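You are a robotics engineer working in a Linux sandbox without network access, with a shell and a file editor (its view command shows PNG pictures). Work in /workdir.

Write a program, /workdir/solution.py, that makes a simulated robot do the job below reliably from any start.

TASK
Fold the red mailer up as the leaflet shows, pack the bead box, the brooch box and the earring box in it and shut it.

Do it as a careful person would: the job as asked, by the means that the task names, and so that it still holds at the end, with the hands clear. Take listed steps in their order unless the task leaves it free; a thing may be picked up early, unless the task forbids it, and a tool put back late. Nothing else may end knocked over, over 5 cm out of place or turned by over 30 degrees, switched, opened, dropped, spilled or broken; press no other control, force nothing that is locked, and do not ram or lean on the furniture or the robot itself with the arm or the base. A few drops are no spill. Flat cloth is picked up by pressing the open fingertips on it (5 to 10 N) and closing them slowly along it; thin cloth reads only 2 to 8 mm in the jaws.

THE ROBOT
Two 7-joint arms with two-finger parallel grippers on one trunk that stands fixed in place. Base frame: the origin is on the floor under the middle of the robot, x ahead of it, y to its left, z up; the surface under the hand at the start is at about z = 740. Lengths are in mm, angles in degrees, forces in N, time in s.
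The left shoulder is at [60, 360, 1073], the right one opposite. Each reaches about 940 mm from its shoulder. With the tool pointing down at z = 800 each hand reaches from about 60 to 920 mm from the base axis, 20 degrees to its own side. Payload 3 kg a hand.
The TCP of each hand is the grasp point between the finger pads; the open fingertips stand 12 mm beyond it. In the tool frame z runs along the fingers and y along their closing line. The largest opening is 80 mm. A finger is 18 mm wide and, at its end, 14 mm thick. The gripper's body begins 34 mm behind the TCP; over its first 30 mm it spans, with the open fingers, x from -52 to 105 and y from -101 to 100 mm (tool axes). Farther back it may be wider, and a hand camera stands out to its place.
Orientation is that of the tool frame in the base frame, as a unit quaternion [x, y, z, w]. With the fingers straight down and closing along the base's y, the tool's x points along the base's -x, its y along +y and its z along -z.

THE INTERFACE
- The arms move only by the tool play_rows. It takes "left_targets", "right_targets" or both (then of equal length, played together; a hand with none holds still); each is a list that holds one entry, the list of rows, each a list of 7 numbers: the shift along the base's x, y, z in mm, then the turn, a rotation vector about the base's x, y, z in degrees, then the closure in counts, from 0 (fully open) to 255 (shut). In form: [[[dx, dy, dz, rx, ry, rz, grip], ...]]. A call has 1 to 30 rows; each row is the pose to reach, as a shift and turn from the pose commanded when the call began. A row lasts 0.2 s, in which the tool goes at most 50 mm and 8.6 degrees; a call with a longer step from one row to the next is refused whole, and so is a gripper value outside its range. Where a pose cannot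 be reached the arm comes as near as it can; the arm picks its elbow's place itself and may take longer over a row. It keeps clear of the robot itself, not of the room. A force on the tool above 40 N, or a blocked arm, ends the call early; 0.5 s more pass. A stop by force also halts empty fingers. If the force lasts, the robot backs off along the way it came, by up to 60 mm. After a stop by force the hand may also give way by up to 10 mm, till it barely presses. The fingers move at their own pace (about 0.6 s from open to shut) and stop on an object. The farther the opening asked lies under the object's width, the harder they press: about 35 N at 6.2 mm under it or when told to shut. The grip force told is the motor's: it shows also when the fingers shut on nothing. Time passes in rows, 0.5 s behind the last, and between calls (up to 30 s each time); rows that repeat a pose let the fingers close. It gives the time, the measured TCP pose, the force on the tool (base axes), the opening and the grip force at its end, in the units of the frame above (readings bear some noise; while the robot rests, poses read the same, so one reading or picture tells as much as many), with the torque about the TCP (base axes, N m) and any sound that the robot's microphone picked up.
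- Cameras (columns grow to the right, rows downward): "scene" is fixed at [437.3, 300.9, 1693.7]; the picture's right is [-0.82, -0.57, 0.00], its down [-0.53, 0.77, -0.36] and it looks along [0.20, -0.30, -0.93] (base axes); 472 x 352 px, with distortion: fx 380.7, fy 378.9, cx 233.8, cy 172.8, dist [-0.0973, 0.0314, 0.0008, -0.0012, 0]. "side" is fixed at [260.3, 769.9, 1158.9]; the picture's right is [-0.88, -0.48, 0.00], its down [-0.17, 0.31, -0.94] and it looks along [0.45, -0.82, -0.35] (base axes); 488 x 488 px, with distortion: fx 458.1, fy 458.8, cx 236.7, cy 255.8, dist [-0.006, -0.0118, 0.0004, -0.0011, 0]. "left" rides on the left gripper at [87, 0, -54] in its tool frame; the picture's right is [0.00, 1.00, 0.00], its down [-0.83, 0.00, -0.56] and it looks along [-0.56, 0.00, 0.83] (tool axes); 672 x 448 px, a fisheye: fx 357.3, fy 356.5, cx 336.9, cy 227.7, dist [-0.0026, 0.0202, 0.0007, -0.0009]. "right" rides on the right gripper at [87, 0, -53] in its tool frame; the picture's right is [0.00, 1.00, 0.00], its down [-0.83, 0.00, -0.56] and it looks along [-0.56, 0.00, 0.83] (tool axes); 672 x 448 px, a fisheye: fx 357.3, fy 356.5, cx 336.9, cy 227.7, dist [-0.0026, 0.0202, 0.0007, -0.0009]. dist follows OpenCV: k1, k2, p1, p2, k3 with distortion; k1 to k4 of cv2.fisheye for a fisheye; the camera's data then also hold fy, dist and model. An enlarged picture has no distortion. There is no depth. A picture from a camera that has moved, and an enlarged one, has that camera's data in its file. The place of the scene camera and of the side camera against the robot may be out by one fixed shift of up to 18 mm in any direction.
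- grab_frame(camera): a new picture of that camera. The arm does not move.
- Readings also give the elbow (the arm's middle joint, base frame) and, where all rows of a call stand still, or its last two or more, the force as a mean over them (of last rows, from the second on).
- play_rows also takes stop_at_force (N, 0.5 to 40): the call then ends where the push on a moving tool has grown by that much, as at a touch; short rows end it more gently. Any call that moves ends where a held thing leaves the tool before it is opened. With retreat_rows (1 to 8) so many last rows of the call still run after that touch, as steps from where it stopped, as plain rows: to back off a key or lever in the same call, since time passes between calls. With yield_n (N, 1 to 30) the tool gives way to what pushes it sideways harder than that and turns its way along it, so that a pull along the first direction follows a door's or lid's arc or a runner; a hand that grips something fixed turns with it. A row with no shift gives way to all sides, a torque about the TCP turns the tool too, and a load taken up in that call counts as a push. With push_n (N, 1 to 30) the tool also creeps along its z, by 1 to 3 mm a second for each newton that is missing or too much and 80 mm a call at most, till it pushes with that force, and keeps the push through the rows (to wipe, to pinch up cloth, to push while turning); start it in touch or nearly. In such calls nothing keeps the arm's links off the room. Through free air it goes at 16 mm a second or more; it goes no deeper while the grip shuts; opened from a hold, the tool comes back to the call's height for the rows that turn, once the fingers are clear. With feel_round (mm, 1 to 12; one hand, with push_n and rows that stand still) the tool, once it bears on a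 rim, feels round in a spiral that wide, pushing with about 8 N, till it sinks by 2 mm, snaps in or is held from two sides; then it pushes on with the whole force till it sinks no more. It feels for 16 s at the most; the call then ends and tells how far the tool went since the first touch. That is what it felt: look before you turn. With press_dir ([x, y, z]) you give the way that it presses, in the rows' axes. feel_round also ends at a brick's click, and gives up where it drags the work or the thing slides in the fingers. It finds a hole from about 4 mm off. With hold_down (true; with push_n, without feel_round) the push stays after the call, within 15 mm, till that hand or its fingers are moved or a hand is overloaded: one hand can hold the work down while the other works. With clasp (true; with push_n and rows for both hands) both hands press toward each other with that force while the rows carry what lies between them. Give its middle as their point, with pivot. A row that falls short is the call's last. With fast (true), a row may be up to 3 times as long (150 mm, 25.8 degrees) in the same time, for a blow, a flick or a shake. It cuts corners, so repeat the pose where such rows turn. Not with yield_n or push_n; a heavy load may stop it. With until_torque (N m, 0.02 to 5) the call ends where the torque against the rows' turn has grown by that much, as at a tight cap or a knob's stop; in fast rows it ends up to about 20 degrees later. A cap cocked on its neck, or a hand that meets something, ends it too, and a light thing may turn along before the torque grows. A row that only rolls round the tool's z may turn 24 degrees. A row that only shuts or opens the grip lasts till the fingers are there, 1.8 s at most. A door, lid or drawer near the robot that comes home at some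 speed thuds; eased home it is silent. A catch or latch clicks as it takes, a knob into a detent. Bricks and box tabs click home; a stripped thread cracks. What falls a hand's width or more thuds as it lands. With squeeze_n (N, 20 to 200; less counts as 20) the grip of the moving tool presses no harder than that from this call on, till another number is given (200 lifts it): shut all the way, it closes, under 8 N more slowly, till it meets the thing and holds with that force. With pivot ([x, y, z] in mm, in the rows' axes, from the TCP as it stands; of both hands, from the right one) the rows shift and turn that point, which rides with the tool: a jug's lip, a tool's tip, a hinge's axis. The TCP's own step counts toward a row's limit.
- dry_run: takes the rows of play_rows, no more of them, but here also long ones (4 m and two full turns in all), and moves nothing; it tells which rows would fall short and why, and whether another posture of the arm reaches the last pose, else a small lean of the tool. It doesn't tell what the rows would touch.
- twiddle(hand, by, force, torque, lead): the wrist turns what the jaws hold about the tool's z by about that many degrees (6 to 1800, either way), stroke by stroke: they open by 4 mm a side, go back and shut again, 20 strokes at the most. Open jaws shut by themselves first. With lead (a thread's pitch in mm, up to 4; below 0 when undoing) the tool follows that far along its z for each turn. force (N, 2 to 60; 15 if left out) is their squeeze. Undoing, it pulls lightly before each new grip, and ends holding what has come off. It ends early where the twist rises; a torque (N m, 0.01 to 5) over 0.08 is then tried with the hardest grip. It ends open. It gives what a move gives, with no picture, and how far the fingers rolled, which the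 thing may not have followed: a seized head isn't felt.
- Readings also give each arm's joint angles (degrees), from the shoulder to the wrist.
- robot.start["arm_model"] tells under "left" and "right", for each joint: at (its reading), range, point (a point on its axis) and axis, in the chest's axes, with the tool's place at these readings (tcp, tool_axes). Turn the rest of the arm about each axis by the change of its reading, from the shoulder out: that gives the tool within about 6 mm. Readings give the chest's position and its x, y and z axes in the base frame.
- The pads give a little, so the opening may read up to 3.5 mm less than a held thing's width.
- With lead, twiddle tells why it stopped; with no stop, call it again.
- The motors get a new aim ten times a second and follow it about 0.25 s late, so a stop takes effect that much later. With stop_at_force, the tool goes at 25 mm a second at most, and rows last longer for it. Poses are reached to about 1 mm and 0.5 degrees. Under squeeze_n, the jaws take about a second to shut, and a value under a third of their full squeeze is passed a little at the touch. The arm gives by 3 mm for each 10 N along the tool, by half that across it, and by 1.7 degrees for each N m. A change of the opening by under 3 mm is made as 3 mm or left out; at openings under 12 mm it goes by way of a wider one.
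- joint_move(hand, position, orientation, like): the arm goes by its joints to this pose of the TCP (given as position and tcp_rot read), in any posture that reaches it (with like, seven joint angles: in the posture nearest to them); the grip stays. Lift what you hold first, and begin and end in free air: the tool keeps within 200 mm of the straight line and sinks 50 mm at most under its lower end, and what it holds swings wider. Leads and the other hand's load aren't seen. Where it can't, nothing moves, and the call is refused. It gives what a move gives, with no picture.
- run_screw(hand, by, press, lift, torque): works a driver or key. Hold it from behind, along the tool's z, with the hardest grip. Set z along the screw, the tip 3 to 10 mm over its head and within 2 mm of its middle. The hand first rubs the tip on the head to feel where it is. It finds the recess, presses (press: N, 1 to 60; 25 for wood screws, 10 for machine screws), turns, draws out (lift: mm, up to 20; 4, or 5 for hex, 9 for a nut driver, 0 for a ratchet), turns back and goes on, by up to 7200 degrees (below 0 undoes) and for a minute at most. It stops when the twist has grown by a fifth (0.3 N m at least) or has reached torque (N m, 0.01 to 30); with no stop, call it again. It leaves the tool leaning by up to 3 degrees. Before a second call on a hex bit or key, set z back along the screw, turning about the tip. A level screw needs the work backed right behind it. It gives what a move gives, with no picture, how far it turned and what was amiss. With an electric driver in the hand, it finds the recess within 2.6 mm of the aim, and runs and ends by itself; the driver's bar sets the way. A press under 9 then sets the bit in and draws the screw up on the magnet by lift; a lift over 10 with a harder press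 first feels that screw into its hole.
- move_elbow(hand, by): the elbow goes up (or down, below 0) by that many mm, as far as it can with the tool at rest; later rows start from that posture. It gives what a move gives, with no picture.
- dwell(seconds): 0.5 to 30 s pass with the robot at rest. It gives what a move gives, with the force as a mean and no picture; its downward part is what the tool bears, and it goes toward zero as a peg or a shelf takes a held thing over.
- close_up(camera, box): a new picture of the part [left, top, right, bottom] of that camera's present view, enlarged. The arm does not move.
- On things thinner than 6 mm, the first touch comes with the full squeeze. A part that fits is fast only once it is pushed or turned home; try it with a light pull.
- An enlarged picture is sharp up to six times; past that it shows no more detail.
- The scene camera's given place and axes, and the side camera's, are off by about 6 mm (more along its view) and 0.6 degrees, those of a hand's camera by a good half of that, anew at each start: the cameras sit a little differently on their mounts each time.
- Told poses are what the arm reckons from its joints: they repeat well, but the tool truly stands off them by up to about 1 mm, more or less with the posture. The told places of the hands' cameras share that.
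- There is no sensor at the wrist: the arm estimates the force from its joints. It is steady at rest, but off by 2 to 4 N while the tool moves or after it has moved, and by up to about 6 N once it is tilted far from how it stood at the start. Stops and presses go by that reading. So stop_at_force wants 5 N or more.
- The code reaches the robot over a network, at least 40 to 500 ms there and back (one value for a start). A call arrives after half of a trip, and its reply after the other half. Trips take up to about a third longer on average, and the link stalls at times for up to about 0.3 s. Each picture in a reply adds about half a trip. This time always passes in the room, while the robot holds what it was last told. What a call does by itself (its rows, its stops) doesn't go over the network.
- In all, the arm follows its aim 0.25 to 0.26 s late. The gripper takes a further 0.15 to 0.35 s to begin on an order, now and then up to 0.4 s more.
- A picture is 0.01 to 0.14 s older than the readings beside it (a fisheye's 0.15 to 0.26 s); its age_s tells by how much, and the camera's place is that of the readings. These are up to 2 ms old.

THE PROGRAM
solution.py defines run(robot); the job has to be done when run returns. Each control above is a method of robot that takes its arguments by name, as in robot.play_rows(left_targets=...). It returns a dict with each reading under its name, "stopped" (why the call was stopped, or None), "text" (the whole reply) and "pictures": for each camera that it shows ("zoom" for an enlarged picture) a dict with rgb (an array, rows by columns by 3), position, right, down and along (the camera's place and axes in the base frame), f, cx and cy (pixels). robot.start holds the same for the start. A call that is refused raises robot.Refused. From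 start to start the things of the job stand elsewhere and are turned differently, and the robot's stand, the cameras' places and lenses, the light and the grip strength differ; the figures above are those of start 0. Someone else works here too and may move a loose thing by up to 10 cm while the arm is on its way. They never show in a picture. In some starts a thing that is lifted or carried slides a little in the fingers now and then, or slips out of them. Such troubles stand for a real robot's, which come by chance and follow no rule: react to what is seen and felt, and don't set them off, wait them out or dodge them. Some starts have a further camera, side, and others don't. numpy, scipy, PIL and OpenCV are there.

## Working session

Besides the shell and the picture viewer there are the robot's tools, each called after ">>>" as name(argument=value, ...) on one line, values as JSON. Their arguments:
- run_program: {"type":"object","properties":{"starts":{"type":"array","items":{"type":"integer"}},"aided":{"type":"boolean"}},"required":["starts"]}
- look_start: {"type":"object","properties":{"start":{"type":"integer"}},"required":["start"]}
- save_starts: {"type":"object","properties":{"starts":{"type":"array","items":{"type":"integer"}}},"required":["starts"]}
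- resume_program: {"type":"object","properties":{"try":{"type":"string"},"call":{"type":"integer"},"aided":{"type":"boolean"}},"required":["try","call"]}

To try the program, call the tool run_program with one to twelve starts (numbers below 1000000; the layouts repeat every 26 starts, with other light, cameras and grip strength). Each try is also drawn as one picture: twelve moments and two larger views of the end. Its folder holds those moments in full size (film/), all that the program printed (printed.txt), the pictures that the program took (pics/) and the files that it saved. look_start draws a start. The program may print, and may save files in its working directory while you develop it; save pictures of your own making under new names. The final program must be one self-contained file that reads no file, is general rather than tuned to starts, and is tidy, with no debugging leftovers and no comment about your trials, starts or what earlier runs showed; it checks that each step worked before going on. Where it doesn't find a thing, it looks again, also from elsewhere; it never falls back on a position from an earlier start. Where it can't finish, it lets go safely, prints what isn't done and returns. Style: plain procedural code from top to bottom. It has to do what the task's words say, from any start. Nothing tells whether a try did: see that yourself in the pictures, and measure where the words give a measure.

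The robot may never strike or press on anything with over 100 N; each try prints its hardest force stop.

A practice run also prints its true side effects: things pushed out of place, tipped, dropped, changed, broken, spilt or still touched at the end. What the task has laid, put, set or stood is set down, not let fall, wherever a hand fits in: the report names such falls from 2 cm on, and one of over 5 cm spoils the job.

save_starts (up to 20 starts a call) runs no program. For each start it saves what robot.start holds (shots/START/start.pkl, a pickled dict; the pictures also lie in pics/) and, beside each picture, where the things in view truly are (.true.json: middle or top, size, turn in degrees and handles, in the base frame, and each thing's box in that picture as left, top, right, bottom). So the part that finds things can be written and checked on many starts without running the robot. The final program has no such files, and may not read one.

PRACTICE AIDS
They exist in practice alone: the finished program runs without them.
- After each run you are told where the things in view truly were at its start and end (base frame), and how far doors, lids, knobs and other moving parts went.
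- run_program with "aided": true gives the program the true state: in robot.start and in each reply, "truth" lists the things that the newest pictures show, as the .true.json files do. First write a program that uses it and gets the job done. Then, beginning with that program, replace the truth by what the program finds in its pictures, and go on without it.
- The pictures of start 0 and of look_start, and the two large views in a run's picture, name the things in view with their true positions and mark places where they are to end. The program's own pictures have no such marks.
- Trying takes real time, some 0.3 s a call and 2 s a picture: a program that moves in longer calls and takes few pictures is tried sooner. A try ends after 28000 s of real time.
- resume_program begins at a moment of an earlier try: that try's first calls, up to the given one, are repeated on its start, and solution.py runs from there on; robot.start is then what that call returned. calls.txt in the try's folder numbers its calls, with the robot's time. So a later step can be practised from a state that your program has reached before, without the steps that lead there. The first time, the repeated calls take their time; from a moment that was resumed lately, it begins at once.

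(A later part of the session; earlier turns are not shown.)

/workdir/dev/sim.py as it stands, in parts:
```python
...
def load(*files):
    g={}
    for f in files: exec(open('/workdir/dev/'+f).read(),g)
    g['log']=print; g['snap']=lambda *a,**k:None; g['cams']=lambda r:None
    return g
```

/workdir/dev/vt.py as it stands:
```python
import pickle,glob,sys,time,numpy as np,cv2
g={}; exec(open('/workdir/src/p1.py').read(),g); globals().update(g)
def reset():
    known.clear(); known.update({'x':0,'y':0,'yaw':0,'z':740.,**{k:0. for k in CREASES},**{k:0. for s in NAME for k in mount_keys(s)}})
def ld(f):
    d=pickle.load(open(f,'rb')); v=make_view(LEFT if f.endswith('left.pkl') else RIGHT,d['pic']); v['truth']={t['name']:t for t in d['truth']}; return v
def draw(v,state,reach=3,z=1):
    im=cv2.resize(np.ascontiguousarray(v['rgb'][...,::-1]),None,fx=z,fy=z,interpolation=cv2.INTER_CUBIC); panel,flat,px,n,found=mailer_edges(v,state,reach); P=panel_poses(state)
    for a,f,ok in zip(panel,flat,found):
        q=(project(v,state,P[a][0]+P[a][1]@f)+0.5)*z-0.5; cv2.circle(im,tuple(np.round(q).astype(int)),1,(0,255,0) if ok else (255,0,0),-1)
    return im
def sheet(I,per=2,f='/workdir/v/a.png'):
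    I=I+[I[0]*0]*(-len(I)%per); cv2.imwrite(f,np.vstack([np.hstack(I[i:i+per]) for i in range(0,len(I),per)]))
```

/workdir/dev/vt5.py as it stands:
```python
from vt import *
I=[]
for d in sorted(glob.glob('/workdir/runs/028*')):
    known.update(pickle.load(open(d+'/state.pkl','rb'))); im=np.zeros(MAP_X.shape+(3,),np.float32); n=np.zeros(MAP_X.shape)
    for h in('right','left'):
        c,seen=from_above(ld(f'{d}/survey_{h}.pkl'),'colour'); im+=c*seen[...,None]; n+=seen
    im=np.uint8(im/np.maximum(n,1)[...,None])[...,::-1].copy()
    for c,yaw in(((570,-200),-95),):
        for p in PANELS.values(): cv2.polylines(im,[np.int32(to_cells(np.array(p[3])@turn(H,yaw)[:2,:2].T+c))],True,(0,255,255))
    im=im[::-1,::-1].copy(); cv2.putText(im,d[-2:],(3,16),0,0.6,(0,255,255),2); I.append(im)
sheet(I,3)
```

View /workdir/v/top.png

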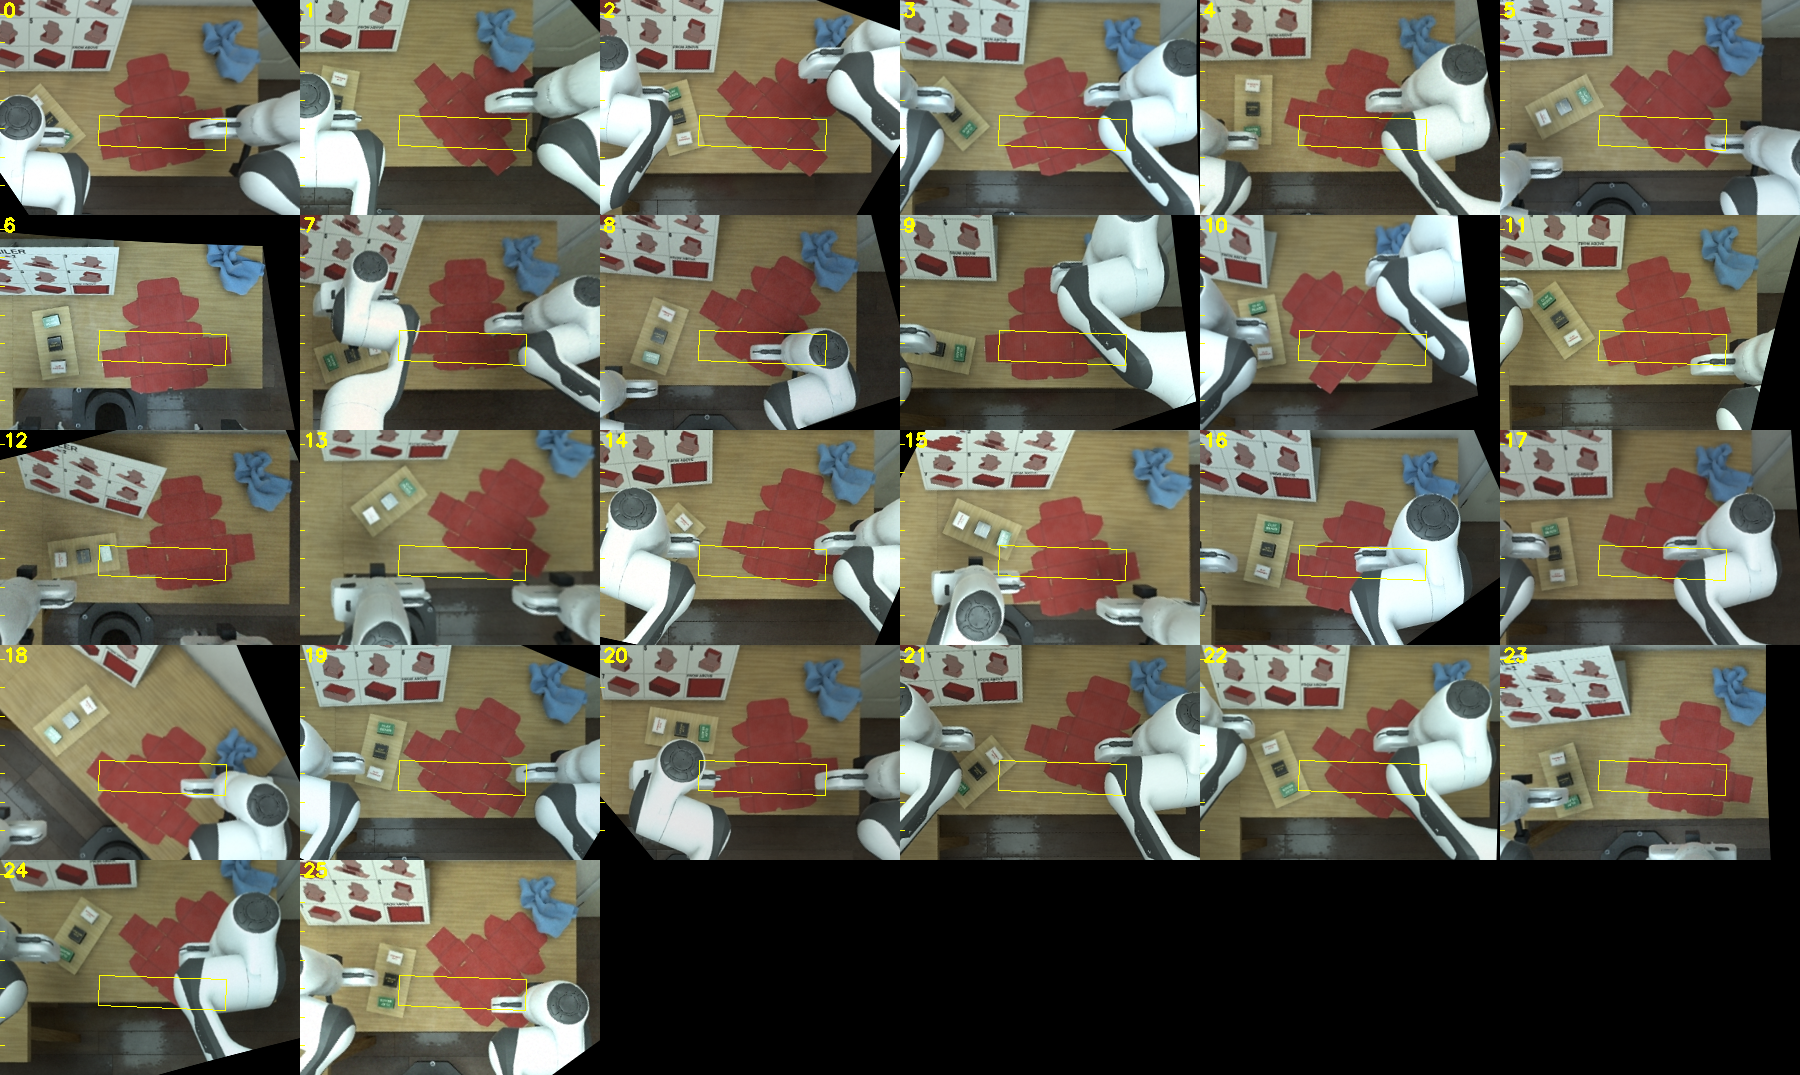

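```bash
cd /workdir/dev; python top.py; python vt5.py; cp ../v/a.png ../v/maps.png; cat ../runs/026_start9/log.txt | cut -c1-200 | head -150
```

```text
 0 M[597, -166, 741] -78 side=1  be[576, 173] 136 [55.0, 36.0, 16.0] br[634, 225] 131 [46.0, 46.0, 16.0] ea[693, 276] 127 [50.0, 40.0, 16.0] [534, 314, 992] [555, -181, 996]
 1 M[610, -168, 742] -139 side=1  be[592, 294] 85  br[669, 280] 80  ea[746, 267] 75  [534, 350, 1062] [575, -135, 1066]
 2 M[618, -208, 741] -133 side=1  be[713, 137] -70  br[638, 116] -75  ea[563, 96] -79  [583, 248, 985] [640, -254, 1040]
 3 M[574, -182, 741] -70 side=1  be[588, 165] 138  br[645, 218] 133  ea[702, 272] 129  [582, 249, 1070] [621, -259, 989]
 4 M[599, -128, 741] -107 side=1  be[586, 202] 94  br[664, 200] 89  ea[742, 199] 84  [516, 244, 973] [598, -216, 1031]
 5 M[635, -174, 742] -131 side=1  be[707, 108] -148  br[671, 177] -152  ea[634, 246] -157  [539, 241, 1035] [587, -301, 1014]
 6 M[558, -170, 741] -83 side=1  be[684, 224] -76  br[607, 211] -81  ea[530, 199] -86  [490, 208, 1027] [488, -224, 1030]
 7 M[633, -189, 741] -87 side=1  be[543, 298] 23  br[567, 224] 18  ea[592, 150] 14  [606, 276, 1050] [572, -185, 1009]
 8 M[631, -169, 742] -119 side=1  be[544, 204] 75  br[617, 178] 70  ea[691, 152] 66  [470, 244, 1012] [556, -186, 984]
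 9 M[593, -130, 741] -87 side=1  be[564, 173] 173  br[580, 250] 168  ea[596, 326] 164  [484, 243, 1081] [641, -204, 1014]
10 M[616, -138, 741] -35 side=1  be[698, 197] -76  br[621, 184] -80  ea[544, 171] -85  [500, 208, 1027] [636, -216, 1022]
11 M[614, -186, 741] -75 side=1  be[735, 225] -51  br[671, 181] -55  ea[606, 137] -60  [606, 290, 1065] [462, -249, 1051]
12 M[620, -257, 741] -82 side=1  be[625, 37] -167  br[614, 115] -172  ea[602, 192] -176  [617, 187, 1081] [468, -251, 1014]
13 M[679, -242, 741] -121 side=1  be[846, 38] -138  br[799, 101] -143  ea[752, 163] -148  [641, 158, 1057] [606, -257, 1024]
14 M[622, -246, 741] -104 side=1  be[590, 209] 53  br[648, 157] 48  ea[706, 105] 43  [529, 162, 1047] [546, -321, 1006]
15 M[539, -205, 741] -79 side=1  be[674, 37] 161  br[705, 108] 157  ea[736, 180] 152  [607, 138, 990] [540, -243, 992]
16 M[541, -120, 741] -103 side=1  be[716, 145] -97  br[640, 160] -102  ea[563, 176] -106  [508, 234, 1022] [498, -244, 1070]
17 M[633, -197, 741] -109 side=1  be[683, 201] -76  br[606, 189] -81  ea[529, 176] -86  [521, 231, 1077] [524, -232, 1047]
18 M[509, -101, 741] -127 side=1  be[732, 210] 44  br[782, 150] 39  ea[831, 90] 35  [501, 254, 1031] [594, -270, 993]
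19 M[600, -183, 741] -120 side=1  be[750, 87] -98  br[674, 105] -103  ea[598, 122] -108  [565, 229, 1031] [553, -339, 983]
20 M[578, -208, 741] -83 side=1  be[727, 42] 176  br[739, 119] 171  ea[751, 196] 167  [522, 176, 998] [519, -250, 1032]
21 M[652, -262, 741] -107 side=1  be[544, 178] 46  br[596, 119] 41  ea[648, 60] 37  [598, 180, 1032] [562, -295, 1072]
22 M[600, -195, 741] -125 side=1  be[542, 91] 118  br[614, 121] 113  ea[686, 151] 108  [648, 253, 986] [604, -234, 1023]
23 M[585, -268, 741] -100 side=1  be[515, 139] 111  br[590, 162] 107  ea[664, 184] 102  [582, 136, 1031] [447, -261, 1046]
24 M[682, -206, 741] -129 side=1  be[711, 175] 62  br[776, 132] 57  ea[841, 90] 52  [599, 167, 1069] [594, -294, 1032]
25 M[627, -218, 742] -134 side=1  be[550, 104] 83  br[627, 88] 78  ea[703, 72] 74  [603, 154, 1036] [539, -320, 1024]
w30 t402 l:-75,-14,23 F0,-0,1 w30  M0,0,2 y-92 F=90 B=88 Lfe=90 Lbe=90 Lo=90 Lt=99 Li=54 Rbe=89 Ro=90 Rt=85 Ri=95
w26 t404 l:-77,-13,21 F-0,-1,6 w25  M1,1,2 y-92 F=90 B=88 Lfe=90 Lbe=90 Lo=90 Lt=99 Li=61 Rbe=89 Ro=90 Rt=85 Ri=95
w20 t406 l:-80,-13,21 F1,-3,7 w23  M-0,1,1 y-92 F=90 B=88 Lfe=89 Lbe=89 Lo=90 Lt=92 Li=71 Rbe=89 Ro=90 Rt=85 Ri=94
w15 t407 l:-81,-13,21 F2,-0,5 w19  M-0,1,1 y-92 F=90 B=88 Lfe=90 Lbe=89 Lo=90 Lt=81 Li=86 Rbe=89 Ro=90 Rt=85 Ri=94
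w10 t410 l:-84,-13,22 F2,-1,5 w14  M-0,1,2 y-92 F=90 B=88 Lfe=90 Lbe=90 Lo=90 Lt=71 Li=102 Rbe=89 Ro=90 Rt=85 Ri=94
w6 t411 l:-87,-13,22 F3,1,5 w9  M-0,1,2 y-92 F=89 Lfe=90 Lbe=90 Lo=90 Lt=74 Li=107 Rbe=89 Ro=90 Rt=85 Ri=95
  ! 412.9 heard: click
w14 t413 l:-84,-13,20 F-1,-0,4 w14  M1,1,2 y-92 F=89 B=89 Lfe=90 Lbe=90 Lo=90 Lt=85 Li=95 Rbe=89 Ro=90 Rt=85 Ri=95
rolled t417 l:-180,-13,100 F-0,-0,-2 w30 r:60,-51,43 F-1,1,0 w3  M1,1,2 y-92 F=89 B=89 Lfe=89 Lo=90 Lt=85 Rbe=89 Ro=90 Rt=85 Ri=95
free t422 l:-259,-19,199 F1,-0,-2 w30 r:60,-51,121 F-2,1,0 w36  M1,1,1 y-92 F=89 B=89 Lfe=89 Lt=85 Rbe=89 Ro=90 Rt=85 Ri=95
walls done t426 l:-260,-20,200 F-1,-1,-1 w30 r:260,-21,200 F-2,0,-0 w36  M0,0,1 y-92 Lfe=89 Lbe=89 Lo=90 Lt=85 Li=94 Rbe=89 Ro=90 Rt=85 Ri=95
pinched t433 r:60,-51,41 F-1,2,1 w3  M1,0,2 y-92 F=90 B=89
tuck pinched t441 l:-45,54,194 F-2,-0,-2 w3  M1,0,2 y-92 F=90 B=89
tuck bent t447 l:-45,24,169 F-3,-1,2 w3  M1,1,2 y-93 F=90 B=89 tuck=79
tuck rest t457 l:-94,9,210 F-1,-0,-2 w30  M0,-1,2 y-92 F=90 B=90 tuck=44
wing t465 l:-78,24,127 F-4,1,-3 w0  M1,0,2 y-92 F=90 Lw=91
wing shut t470 l:-45,48,128 F-3,-2,-4 w11  M0,0,3 y-92 F=90 tuck=44 Lw=166
wing rest t481 l:-149,39,128 F-0,-0,-3 w42  M0,0,3 y-92 F=90 B=90 Lw=98
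free t484 l:-149,39,127 F-1,-2,-3 w42 r:90,-121,85 F-2,0,1 w30  M0,0,1 y-92 F=90 Lw=98
half t493 l:-260,-20,200 F2,-1,-1 w42 r:260,-20,201 F-2,-1,1 w30  M-0,0,1 y-92 Lw=98
hold t506 l:-80,1,73 F-3,-3,17 w55  M-0,0,1 y-92 F=90 B=90 tuck=44 Lw=98
wing t517 r:79,23,129 F7,3,0 w0  M-0,0,2 y-92 Lw=98 Rw=89
wing shut t522 r:45,49,129 F3,3,0 w9  M-0,1,2 y-92 tuck=43 Lw=100 Rw=172
wing rest t533 r:150,39,128 F0,3,1 w42  M-0,1,1 y-92 F=90 B=90 Lw=98 Rw=103
k0 t544 r:1,62,198 F-3,-0,1 w64  M-0,1,1 y-92 F=90 B=90 tuck=45 Lw=98 Rw=103
k1 t545 r:-0,51,181 F0,-0,4 w64  M-0,1,1 y-92 F=90 B=90 tuck=66 Lw=98 Rw=103
k2 t547 r:-0,48,167 F-2,0,6 w65  M-0,1,1 y-92 F=90 B=90 tuck=85 Lw=98 Rw=103
k3 t548 r:-0,49,158 F-1,-1,7 w65  M-0,1,1 y-92 F=90 B=90 tuck=101 Lw=98 Rw=103
k4 t550 r:-0,34,151 F0,1,4 w47  M-0,1,1 y-92 F=90 B=90 lid=8 tuck=108 Lw=98 Rw=103
k5 t552 r:-1,17,142 F-1,1,3 w36  M-0,1,1 y-92 F=90 B=91 lid=13 tuck=113 Lw=100 Rw=103
  ! 554.1 stopped in row 4 (right hand): the held thing left the tool; the commanded pose is now the measured one
k6 t554 r:-0,-0,129 F-1,1,1 w36  M1,0,1 y-92 F=90 B=91 lid=26 tuck=114 Lw=98 Rw=103
k7 t556 r:-1,-13,109 F-1,1,7 w39  M1,1,1 y-92 F=90 lid=43 tuck=114 Lw=98 Rw=102
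k8 t558 r:-1,-18,95 F-2,0,5 w41  M1,3,1 y-92 F=90 lid=54 tuck=110 Lw=98 Rw=102
k9 t560 r:-1,-19,83 F-3,-1,5 w47  M1,4,1 y-91 F=89 lid=63 tuck=107 Lw=98 Rw=102
in t562 r:-0,-25,79 F-2,1,3 w60  M1,4,1 y-92 F=89 lid=67 tuck=105 Lw=98 Rw=102
in t563 r:-0,-32,75 F-2,2,2 w60  M1,0,1 y-93 F=89 lid=75 tuck=102 Lw=98 Rw=102
in t564 r:-1,-37,70 F-2,3,3 w64  M1,-3,1 y-94 F=89 lid=82 tuck=97 Lw=98 Rw=102
down t569 r:-1,-35,68 F-1,0,4 w63  M1,0,1 y-94 F=89 B=91 lid=88 tuck=92 Lw=98 Rw=102
down t570 r:-1,-35,65 F-2,-1,5 w63  M1,0,1 y-94 F=89 B=91 lid=90 tuck=89 Lw=98 Rw=102
eased t576 l:-159,3,84 F-0,-2,-2 w55 r:0,-35,71 F-1,-0,-1 w63  M1,0,2 y-94 F=89 B=91 lid=91 tuck=89 Lw=98 Rw=102
shut t581 l:-159,3,84 F-0,-1,-2 w55 r:-0,-35,149 F-1,1,-1 w63  M1,0,2 y-94 F=89 lid=91 tuck=89 Lw=98 Rw=102
end t590 l:-259,-28,208 F1,-1,-1 w55 r:259,-11,200 F-2,0,1 w63  M-0,0,2 y-94 Lw=98 Rw=102
```

View /workdir/v/maps.png

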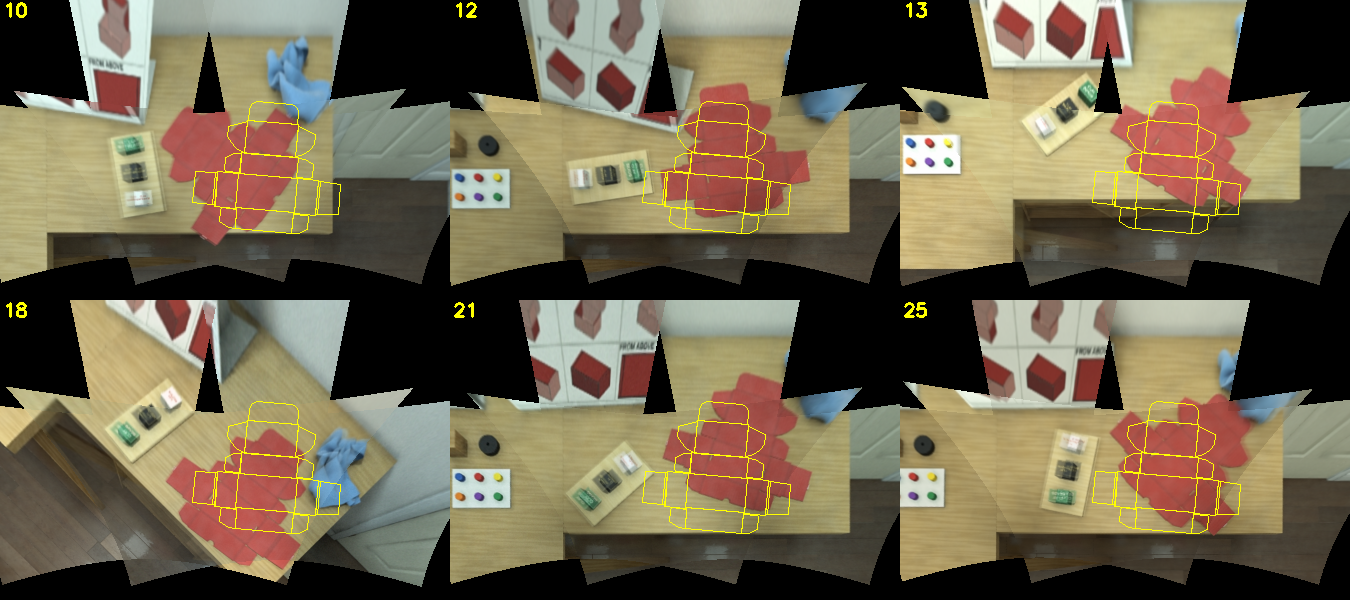

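```bash
cd /workdir/dev; python - <<'E'
import pickle,cv2,numpy as np
a=pickle.load(open('../runs/027_start9/leaflet_left.pkl','rb'))['pic']['rgb']; b=pickle.load(open('../runs/027_start9/packed_br_left.pkl','rb'))['pic']['rgb']
c=pickle.load(open('../runs/028_start13/survey_left.pkl','rb'))['pic']['rgb']; d=pickle.load(open('../runs/028_start13/survey_right.pkl','rb'))['pic']['rgb']
cv2.imwrite('../v/a.png',np.vstack([np.hstack([a,b]),np.hstack([c,d])])[...,::-1])
E
for k in 022 023 024 025; do echo == $k; grep -v "^  !" ../runs/${k}_start9/log.txt | cut -c1-170 | head -70; done | head -190
```

```text
== 022
e0 t166 r:122,20,32 F1,3,1 w70  M0,-1,2 y-92 
e10 t168 r:122,16,33 F2,4,1 w66  M0,-1,2 y-92 Rbe=8
e20 t170 r:121,11,33 F2,4,-0 w62  M0,-1,2 y-92 Rbe=11
e30 t171 r:118,8,33 F3,4,-1 w58  M0,-1,2 y-92 Rbe=18
e40 t173 r:116,5,33 F5,5,-0 w55  M0,-1,3 y-92 Rbe=24
e50 t175 r:113,2,34 F8,6,0 w50  M0,-3,4 y-92 Rbe=29 Ro=-6
e60 t176 r:110,1,34 F11,6,1 w47  M-1,-3,5 y-92 Rbe=33 Ro=-8 Rt=4
e75 t178 r:106,1,35 F19,8,3 w41  M-1,-6,6 y-93 Rbe=36 Ro=-10 Rt=5
== 023
ear t168 r:100,-6,13 F3,0,-1 w31  M0,-2,2 y-92 Rbe=80
rest t173 r:173,9,14 F-1,1,-1 w57  M0,-2,2 y-92 Rbe=43
ear t179 r:95,-23,14 F4,2,-0 w0  M0,-1,2 y-92 F=90 Rfe=86 Rbe=43
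rest t184 r:172,-53,14 F-2,1,1 w0  M0,-1,2 y-92 Rfe=47 Rbe=43
ears t186 r:116,-1,30 F1,2,1 w76  M0,-1,2 y-92 Rfe=47 Rbe=43
both t190 r:68,-0,30 F3,1,-0 w42  M0,-1,3 y-92 F=79 B=80 Rfe=133 Rbe=137
ears rest t201 r:149,-1,40 F1,3,0 w19  M0,-1,2 y-92 Rfe=80 Rbe=81
hold t210 r:181,0,8 F3,-9,28 w76  M0,0,2 y-92 Rfe=80 Rbe=81
ear t221 l:-101,-6,13 F-3,-1,-2 w32  M-1,-0,2 y-92 Lbe=81 Rfe=80 Rbe=81
rest t225 l:-172,9,13 F-1,-0,-2 w57  M-1,-0,2 y-92 Lbe=44 Rfe=80 Rbe=81
ear t231 l:-96,-24,13 F-3,-2,-2 w0  M-1,2,2 y-92 F=89 Lfe=87 Lbe=44 Rfe=80 Rbe=81
rest t236 l:-173,-54,13 F-2,-1,-2 w0  M-1,2,2 y-92 Lfe=47 Lbe=44 Rfe=80 Rbe=81
ears t238 l:-117,-0,29 F-2,-2,-2 w76  M-1,2,2 y-92 Lfe=47 Lbe=44 Rfe=80 Rbe=81
both t243 l:-67,-1,30 F-4,0,-1 w39  M-1,2,1 y-92 F=72 B=76 Lfe=136 Lbe=130 Rfe=80 Rbe=81
ears rest t254 l:-150,-0,39 F-1,-2,-3 w20  M-1,2,2 y-92 Lfe=79 Lbe=76 Rfe=80 Rbe=81
ears done t262 l:-149,-2,39 F-1,-1,-3 w20 r:259,-21,199 F-3,2,0 w76  M-0,0,1 y-92 F=71 B=74 Lfe=79 Lbe=76
pinched t273 l:-60,-55,41 F0,-0,2 w3  M-1,-2,2 y-92 F=85 B=74 Lfe=79 Lbe=76 Rfe=80 Rbe=81
F90 t279 l:-60,-52,41 F-1,-2,3 w3  M-1,-1,2 y-92 F=90 B=74 Lfe=79 Lbe=76 Rfe=80
heaved t280 l:-66,-51,66 F-0,-0,-3 w3  M-6,-2,12 y-92 F=81 B=74 Lfe=79 Lbe=76 Rfe=80
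on shelf t284 l:-60,-50,48 F-8,-3,15 w3 r:186,-31,44 F1,0,1 w0  M1,0,2 y-92 F=90 B=74 Lfe=79 Lbe=76 Rfe=80 Rbe=81
flap up t287 l:-60,-50,48 F-6,-2,15 w3 r:87,-30,107 F2,2,0 w0  M1,0,2 y-92 F=90 B=74 Lfe=79 Lbe=76 Rfe=80 Rbe=81
flap rest t294 r:214,-31,107 F-1,2,-1 w0  M1,0,2 y-92 F=90 B=74 Lfe=79 Lbe=76
nudged t302 r:45,65,199 F-2,0,1 w0  M1,0,2 y-92 F=90 B=89 Lfe=79 Lbe=76
B up t304 r:45,113,241 F-1,0,-0 w0  M1,0,2 y-92 F=90 B=84 Lfe=79 Lbe=76
roll t310 r:174,-15,65 F2,2,-1 w0  M2,0,2 y-92 F=90 Lfe=79 Lbe=76 Rfe=80 Rbe=81
roll t311 r:142,-14,78 F1,1,-1 w10  M2,0,2 y-92 F=90 Lfe=79 Lbe=76 Rfe=80 Rbe=81
roll t313 r:125,-15,79 F1,1,1 w30  M2,0,2 y-92 F=90 Lfe=79 Lbe=76 Rfe=80 Rbe=81
roll t314 r:112,-15,74 F1,1,1 w50  M2,0,2 y-92 F=90 Lfe=79 Lbe=76 Rfe=80 Rbe=81
roll t316 r:95,-14,67 F1,-1,1 w55  M2,0,2 y-92 F=90 Lfe=79 Lbe=76 Rfe=80 Rbe=81
roll t317 r:74,-15,68 F1,1,1 w52  M2,0,2 y-92 F=90 B=84 Lfe=79 Lbe=76 Rfe=84 Rbe=81
roll t319 r:69,-14,61 F-0,0,1 w49  M2,0,2 y-92 F=90 B=84 Lfe=79 Lbe=76 Rfe=89 Rbe=81
roll t320 r:68,-14,53 F0,1,0 w46  M2,0,2 y-92 F=90 B=84 Lfe=79 Lbe=76 Rfe=88 Rbe=81
roll t322 r:68,-14,46 F-1,1,0 w43  M2,0,2 y-92 F=90 B=84 Lfe=79 Lbe=76 Rfe=88 Rbe=81
roll t324 r:70,-14,25 F-2,1,2 w40  M2,0,2 y-92 F=90 B=84 Lfe=79 Lbe=76 Rfe=88 Rbe=81
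w30 t326 r:74,-15,24 F-2,-0,0 w30  M2,0,2 y-92 F=90 B=84 Lfe=79 Lbe=76 Rfe=88 Rbe=81
w22 t327 r:78,-14,25 F-2,-1,0 w22  M2,0,2 y-92 F=90 B=84 Lfe=79 Lbe=76 Rfe=88 Rbe=81
w16 t329 r:81,-14,25 F-3,-0,0 w16  M2,0,2 y-92 F=90 B=84 Lfe=79 Lbe=76 Rfe=89 Rbe=81
w16 t330 r:81,-15,22 F-2,0,2 w16  M2,0,2 y-92 F=90 B=84 Lfe=79 Lbe=76 Rfe=88 Rbe=81
w16 t331 r:82,-15,19 F-1,-0,2 w16  M2,0,2 y-92 F=90 B=84 Lfe=79 Lbe=76 Rfe=88 Rbe=81
w16 t333 r:81,-14,17 F-1,-0,2 w16  M2,0,2 y-92 F=90 B=84 Lfe=79 Lbe=76 Rfe=88 Rbe=81
w12 t335 r:83,-15,17 F-2,-0,1 w12  M2,0,2 y-92 F=90 B=84 Lfe=79 Lbe=76 Rfe=88 Rbe=81
w6 t336 r:87,-14,17 F-3,-0,0 w7  M2,0,2 y-92 F=90 B=84 Lfe=79 Lbe=76 Rfe=88 Rbe=81
rolled t339 l:-59,-50,47 F-2,-1,12 w3 r:84,-15,130 F-2,1,-2 w37  M2,0,2 y-92 F=90 B=84 Lfe=79 Lbe=76 Rfe=80 Rbe=81
free t345 l:-60,-52,121 F-0,-0,-2 w36 r:259,-20,199 F-1,1,-1 w37  M1,0,1 y-92 F=84 B=83 Lfe=79 Lbe=76 Rfe=80
end t349 l:-262,-20,199 F1,0,-1 w36 r:257,-22,200 F-1,1,-1 w37  M-0,-0,1 y-92 Lfe=79 Lbe=76 Rfe=80 Rbe=81
== 024
pinched t275 l:-60,-55,42 F-3,-2,1 w3  M-1,-1,2 y-92 F=85 B=74 Lfe=79 Lbe=76 Rfe=80 Rbe=81
F90 t281 l:-60,-52,42 F-0,-1,-1 w3  M-1,-1,2 y-92 F=90 B=74 Lfe=79 Lbe=76 Rfe=80
heaved t282 l:-66,-51,68 F-2,-2,-2 w3  M1,-2,32 y-92 F=82 B=74 Lfe=79 Lbe=76 Lo=6 Rfe=80
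on shelf t285 l:-61,-50,42 F-2,-0,1 w3 r:187,-30,44 F1,1,-1 w0  M-1,0,2 y-92 F=90 B=74 Lfe=79 Lbe=76 Rfe=80 Rbe=81 Ro=22 Rt=8 Ri=6
flap up t288 l:-60,-52,42 F-2,-1,2 w3 r:88,-30,107 F3,2,-1 w0  M-1,-1,2 y-92 F=90 Lfe=79 Lbe=76 Rfe=89 Rbe=88 Ro=87 Rt=7 Ri=6
flap rest t296 r:215,-30,107 F-0,3,2 w0  M-1,-1,2 y-92 F=90 B=74 Lfe=79 Lbe=76 Ro=46
nudged t304 r:46,65,199 F-1,3,-0 w0  M-1,-2,2 y-92 F=90 B=88 Lfe=79 Lbe=76
B up t306 r:46,113,241 F-1,-1,-1 w0  M-1,-2,2 y-92 F=90 B=84 Lfe=79 Lbe=76 Rfe=85
roll t312 r:176,-14,65 F-0,3,0 w0  M-1,-1,2 y-92 F=90 Lfe=79 Lbe=76 Rfe=85 Rbe=81 Ro=45
roll t313 r:144,-14,79 F1,1,-0 w10  M-1,-1,2 y-92 F=90 Lfe=79 Lbe=76 Rfe=87 Rbe=84 Ro=64
roll t315 r:126,-14,80 F3,-0,0 w30  M-1,-1,2 y-92 F=90 Lfe=79 Lbe=76 Rfe=89 Rbe=87 Ro=79
roll t316 r:114,-13,75 F1,0,1 w50  M-1,-1,2 y-92 F=90 Lfe=79 Lbe=76 Rfe=89 Rbe=89 Ro=89
roll t317 r:96,-14,67 F3,1,2 w55  M-2,-1,2 y-92 F=90 Lfe=79 Lbe=76 Rfe=90 Rbe=90 Ro=90 Rt=23 Ri=13
roll t319 r:77,-14,69 F3,2,2 w52  M-2,-1,2 y-92 F=90 Lfe=79 Lbe=76 Rfe=90 Rbe=90 Ro=90 Rt=44 Ri=11
roll t320 r:70,-14,61 F2,-0,2 w49  M-2,-1,1 y-92 F=90 B=81 Lfe=79 Lbe=76 Rfe=90 Rbe=90 Ro=90 Rt=68 Ri=10
roll t322 r:69,-13,55 F1,1,4 w46  M-1,-1,1 y-92 F=90 B=81 Lfe=79 Lbe=76 Rfe=90 Rbe=90 Ro=90 Rt=77 Ri=23
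roll t324 r:69,-14,47 F-1,1,4 w43  M-1,-2,1 y-92 F=90 B=82 Lfe=79 Lbe=76 Rfe=90 Rbe=90 Ro=90 Rt=81 Ri=41
roll t326 r:71,-14,25 F-2,0,3 w40  M-1,-2,1 y-92 F=90 B=83 Lfe=79 Lbe=76 Rfe=90 Rbe=90 Ro=90 Rt=85 Ri=60
w30 t327 r:75,-14,25 F-3,-1,1 w30  M-1,-2,1 y-92 F=90 B=83 Lfe=79 Lbe=76 Rfe=89 Rbe=89 Ro=89 Rt=87 Ri=67
w22 t329 r:79,-14,25 F-4,-0,0 w23  M-1,-2,1 y-92 F=90 B=83 Lfe=79 Lbe=76 Rfe=89 Rbe=89 Ro=89 Rt=88 Ri=76
w16 t330 r:82,-14,26 F-5,-1,2 w18  M0,-2,2 y-92 F=90 B=83 Lfe=79 Lbe=76 Rfe=89 Rbe=89 Ro=89 Rt=81 Ri=87
w16 t332 r:81,-14,26 F-4,-3,7 w18  M0,-2,1 y-92 F=90 B=83 Lfe=79 Lbe=76 Rfe=89 Rbe=89 Ro=89 Rt=81 Ri=88
w16 t333 r:81,-13,25 F-4,-5,16 w18  M0,-2,1 y-92 F=90 B=83 Lfe=79 Lbe=76 Rfe=89 Rbe=89 Ro=89 Rt=80 Ri=88
w16 t334 r:81,-13,25 F-4,-5,16 w18  M0,-2,1 y-92 F=90 B=83 Lfe=79 Lbe=76 Rfe=89 Rbe=89 Ro=89 Rt=80 Ri=89
w12 t336 r:85,-13,22 F-3,-0,-1 w10  M-0,-1,2 y-92 F=90 B=88 Lfe=79 Lbe=76 Rfe=89 Rbe=89 Ro=90 Rt=84 Ri=96
w6 t338 r:85,-13,21 F-7,0,7 w9  M0,-2,1 y-92 F=90 B=88 Lfe=79 Lbe=76 Rfe=89 Rbe=89 Ro=90 Rt=86 Ri=95
rolled t341 l:-59,-52,42 F-1,-1,-2 w3 r:85,-14,130 F-1,1,-2 w36  M0,-2,2 y-92 F=90 Lfe=79 Lbe=76 Rfe=89 Ro=90 Rt=85 Ri=94
free t346 l:-60,-51,122 F-2,-2,-2 w36 r:260,-20,200 F-2,1,0 w36  M0,-2,1 y-92 F=90 B=88 Lfe=79 Lbe=76 Rfe=89 Rt=85
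end t350 l:-260,-18,201 F0,-1,-2 w36 r:260,-19,200 F-2,2,-0 w36  M0,-0,1 y-92 Lfe=79 Lbe=76 Rfe=89 Ro=90 Rt=85 Ri=94
== 025
pinched t358 r:60,-55,42 F-1,1,1 w3  M0,-0,6 y-92 F=89 B=89 Lfe=79 Lbe=76 Rfe=89 Rbe=89 Ro=90 Rt=85 Ri=94
F90 t364 r:60,-51,42 F-1,-1,2 w3  M-0,1,2 y-92 F=90 B=89 Rfe=89 Rbe=89 Ro=90 Rt=85 Ri=94
heaved t365 r:66,-51,67 F0,0,-1 w3  M0,-0,40 y-92 F=90 B=89 Rfe=89 Rbe=89 Ro=90 Rt=85 Ri=94
on shelf t369 l:-188,-30,44 F-2,-1,-4 w0 r:60,-51,43 F-1,0,3 w3  M-1,1,5 y-92 F=90 B=89 Lfe=79 Lo=18 Lt=8 Li=6 Rfe=89 Rbe=89 Ro=90 Rt=85 Ri=95
flap up t372 l:-89,-30,106 F-6,-0,-3 w0 r:61,-51,43 F2,2,-0 w3  M-0,2,5 y-93 F=90 Lfe=89 Lo=86 Lt=6 Li=6 Rfe=89 Rbe=89 Ro=90 Rt=85 Ri=95
flap rest t380 l:-215,-31,107 F-0,-1,-2 w0  M-2,-0,5 y-92 F=90 B=88 Rfe=89 Rbe=89 Ro=90 Rt=85 Ri=95
roll t386 l:-176,-14,65 F-1,-0,-2 w0  M-2,-0,5 y-92 F=90 Lfe=86 Lbe=84 Lo=46 Rfe=89 Rbe=89 Ro=90 Rt=85 Ri=95
roll t387 l:-144,-14,79 F-3,-1,-2 w10  M-2,-0,5 y-92 F=90 Lfe=87 Lbe=86 Lo=63 Rfe=89 Rbe=89 Ro=90 Rt=85 Ri=95
roll t388 l:-126,-14,80 F-3,-0,-2 w30  M-2,-0,5 y-92 F=90 Lfe=89 Lbe=88 Lo=79 Rfe=89 Ro=90 Rt=85 Ri=95
roll t390 l:-115,-14,75 F-4,-1,-1 w50  M-2,-0,5 y-92 F=90 Lfe=90 Lbe=90 Lo=90 Rfe=89 Ro=90 Rt=85 Ri=95
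roll t392 l:-97,-14,67 F-5,-1,-1 w55  M-1,-0,5 y-92 F=90 Lfe=90 Lbe=90 Lo=90 Lt=27 Li=13 Rfe=89 Ro=90 Rt=85 Ri=95
roll t393 l:-77,-14,69 F-4,-2,-1 w52  M-1,1,5 y-92 F=90 Lfe=90 Lbe=90 Lo=90 Lt=52 Li=10 Rfe=89 Ro=90 Rt=85 Ri=95
roll t395 l:-71,-15,61 F-2,-1,1 w49  M-1,-0,4 y-92 F=90 Lfe=90 Lbe=90 Lo=90 Lt=74 Li=10 Rfe=89 Rbe=89 Ro=90 Rt=85 Ri=95
roll t397 l:-69,-14,54 F-1,-1,0 w46  M-1,-0,4 y-92 F=90 Lfe=90 Lbe=90 Lo=90 Lt=94 Li=9 Rfe=89 Rbe=89 Ro=90 Rt=85 Ri=95
roll t399 l:-69,-14,47 F0,-1,2 w43  M0,-0,2 y-92 F=90 Lfe=90 Lbe=90 Lo=90 Lt=100 Li=19 Rfe=89 Rbe=89 Ro=90 Rt=85 Ri=95
roll t401 l:-71,-15,25 F2,-0,1 w40  M0,-0,2 y-92 F=90 Lfe=90 Lbe=90 Lo=90 Lt=99 Li=44 Rfe=89 Rbe=89 Ro=90 Rt=85 Ri=95
w30 t402 l:-76,-14,24 F2,-0,-1 w30  M0,-0,3 y-92 F=90 Lfe=90 Lbe=90 Lo=90 Lt=99 Li=54 Rfe=89 Rbe=89 Ro=90 Rt=85 Ri=95
w22 t403 l:-79,-14,23 F1,-0,0 w23  M0,-0,2 y-92 F=90 Lfe=89 Lbe=89 Lo=89 Lt=97 Li=65 Rfe=89 Rbe=89 Ro=90 Rt=85 Ri=95
w16 t404 l:-82,-14,25 F2,-1,1 w20  M-1,-0,2 y-92 F=90 Lfe=89 Lbe=89 Lo=89 Lt=87 Li=78 Rfe=89 Rbe=89 Ro=90 Rt=85 Ri=95
w12 t406 l:-84,-14,25 F3,-2,3 w13  M0,-0,2 y-92 F=90 Lfe=89 Lbe=89 Lo=90 Lt=71 Li=103 Rfe=89 Rbe=89 Ro=90 Rt=85 Ri=95
w6 t407 l:-87,-14,25 F3,-1,2 w9  M-1,-0,2 y-92 F=90 Lfe=90 Lbe=90 Lo=90 Lt=70 Li=110 Rfe=89 Rbe=89 Ro=90 Rt=85 Ri=94
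rolled t411 l:-85,-14,130 F-0,-1,-2 w36 r:60,-51,42 F-1,0,-0 w3  M0,-0,2 y-92 F=90 Lfe=90 Lo=90 Lt=70 Li=108 Rfe=89 Rbe=89 Ro=90 Rt=85 Ri=94
free t414 l:-85,-14,138 F0,-0,-0 w36 r:61,-51,121 F0,1,-1 w36  M1,1,1 y-92 Lo=90 Lt=70 Li=108 Rfe=89 Ro=90 Rt=85 Ri=94
walls done t418 l:-86,-15,138 F1,-2,-3 w36 r:259,-19,201 F-2,0,1 w36  M-0,0,1 y-92 F=90 B=88 Lfe=90 Lbe=90 Lo=90 Lt=70 Li=108 Rt=85
pinched t425 r:60,-51,42 F-1,0,2 w3  M1,0,2 y-92 F=90
tuck pinched t432 l:-46,54,195 F-2,-1,-3 w0  M1,0,2 y-92 F=90 B=87
tuck bent t438 l:-46,24,169 F-2,-1,-2 w0  M1,0,2 y-92 F=90 B=88
tuck rest t448 l:-95,9,210 F-1,0,-2 w30  M1,-1,2 y-92 F=90 B=88
wing t456 l:-78,28,128 F-5,-2,-3 w0  M2,0,2 y-93 F=90 Lw=90
wing shut t461 l:-45,53,128 F-3,-2,-4 w10  M1,1,2 y-93 F=90 Lw=168
wing rest t472 l:-150,44,129 F-1,-2,-2 w42  M1,0,2 y-92 F=90 B=88 Lw=102
free t475 l:-150,44,128 F-1,-1,-3 w42 r:90,-121,86 F-2,1,1 w30  M1,0,1 y-92 F=90 Lw=102
half t485 l:-261,-19,201 F0,0,-1 w42 r:259,-21,201 F-0,-0,0 w30  M-0,0,1 y-92 Lw=102
hold t497 l:-82,0,75 F-3,-3,16 w55  M-0,0,1 y-92 F=90 B=88 Lw=100
wing t508 r:79,27,129 F5,4,1 w0  M-0,0,2 y-92 Lw=100 Rw=90
wing shut t513 r:45,53,129 F3,2,1 w13  M1,2,2 y-91 Lw=100 Rw=163
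wing rest t524 r:150,43,129 F0,3,1 w42  M1,2,1 y-91 F=90 B=89 Lw=100 Rw=102
k0 t534 r:-0,66,199 F-2,1,0 w64  M1,2,1 y-91 F=90 B=89 Lw=100 Rw=102
k1 t536 r:-0,56,181 F-2,0,-0 w64  M1,2,1 y-91 F=90 B=89 Lw=100 Rw=102
k2 t538 r:-0,55,175 F1,-0,15 w64  M1,2,1 y-91 F=90 B=89 Lw=100 Rw=102
k3 t539 r:-0,57,175 F1,-1,31 w64  M1,2,1 y-91 F=90 B=89 Lw=100 Rw=102
k4 t540 r:0,56,173 F-1,0,-0 w74  M2,2,1 y-91 F=90 B=89 tuck=16 Lw=100 Rw=102
k5 t543 r:0,22,163 F5,2,38 w40  M2,2,1 y-91 F=90 B=89 lid=9 tuck=32 Lw=101 Rw=102
k6 t544 r:0,22,164 F-1,1,5 w49  M2,0,1 y-92 F=90 B=89 lid=7 tuck=31 Lw=101 Rw=102
k7 t547 r:-1,16,166 F-2,1,11 w39  M3,-3,1 y-93 F=90 B=90 lid=7 tuck=29 Lw=102 Rw=102
k8 t548 r:-1,13,167 F-1,1,9 w39  M4,-6,1 y-95 F=90 B=90 lid=7 tuck=23 Lw=102 Rw=102
k9 t550 r:-1,9,164 F-2,1,4 w56  M4,-9,1 y-96 F=90 B=90 tuck=29 Lw=100 Rw=102
in t552 r:-2,5,164 F-2,0,3 w63  M4,-11,2 y-97 F=90 B=90 tuck=28 Lw=99 Rw=102
in t554 r:-2,2,162 F-1,1,5 w74  M5,-11,1 y-97 F=90 B=90 lid=5 tuck=8 Lw=100 Rw=102
in t556 r:-3,-1,162 F-2,1,0 w76  M5,-11,2 y-97 F=90 B=90 lid=5 tuck=9 Lw=100 Rw=102
down t562 r:-4,-3,162 F-2,1,-1 w76  M6,-15,2 y-95 B=90 lid=4 tuck=12 Lw=99 Rw=102
down t565 r:-4,-3,165 F-2,-1,3 w76  M6,-29,4 y-93 B=90 tuck=22 Lw=98 Rw=102
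eased t572 l:-162,3,85 F-1,-1,-3 w55 r:-4,-3,164 F-1,-1,3 w76  M5,-29,4 y-93 B=90 tuck=25 Lw=98 Rw=102
shut t578 l:-162,3,85 F-1,-1,-3 w55 r:-2,-24,173 F0,-0,8 w63  M6,-47,3 y-93 B=90 tuck=9 Lw=99 Rw=102
end t587 l:-266,24,209 F0,-1,-2 w55 r:254,31,198 F-3,-0,0 w62  M0,0,1 y-93 tuck=9 Lw=99 Rw=102
```

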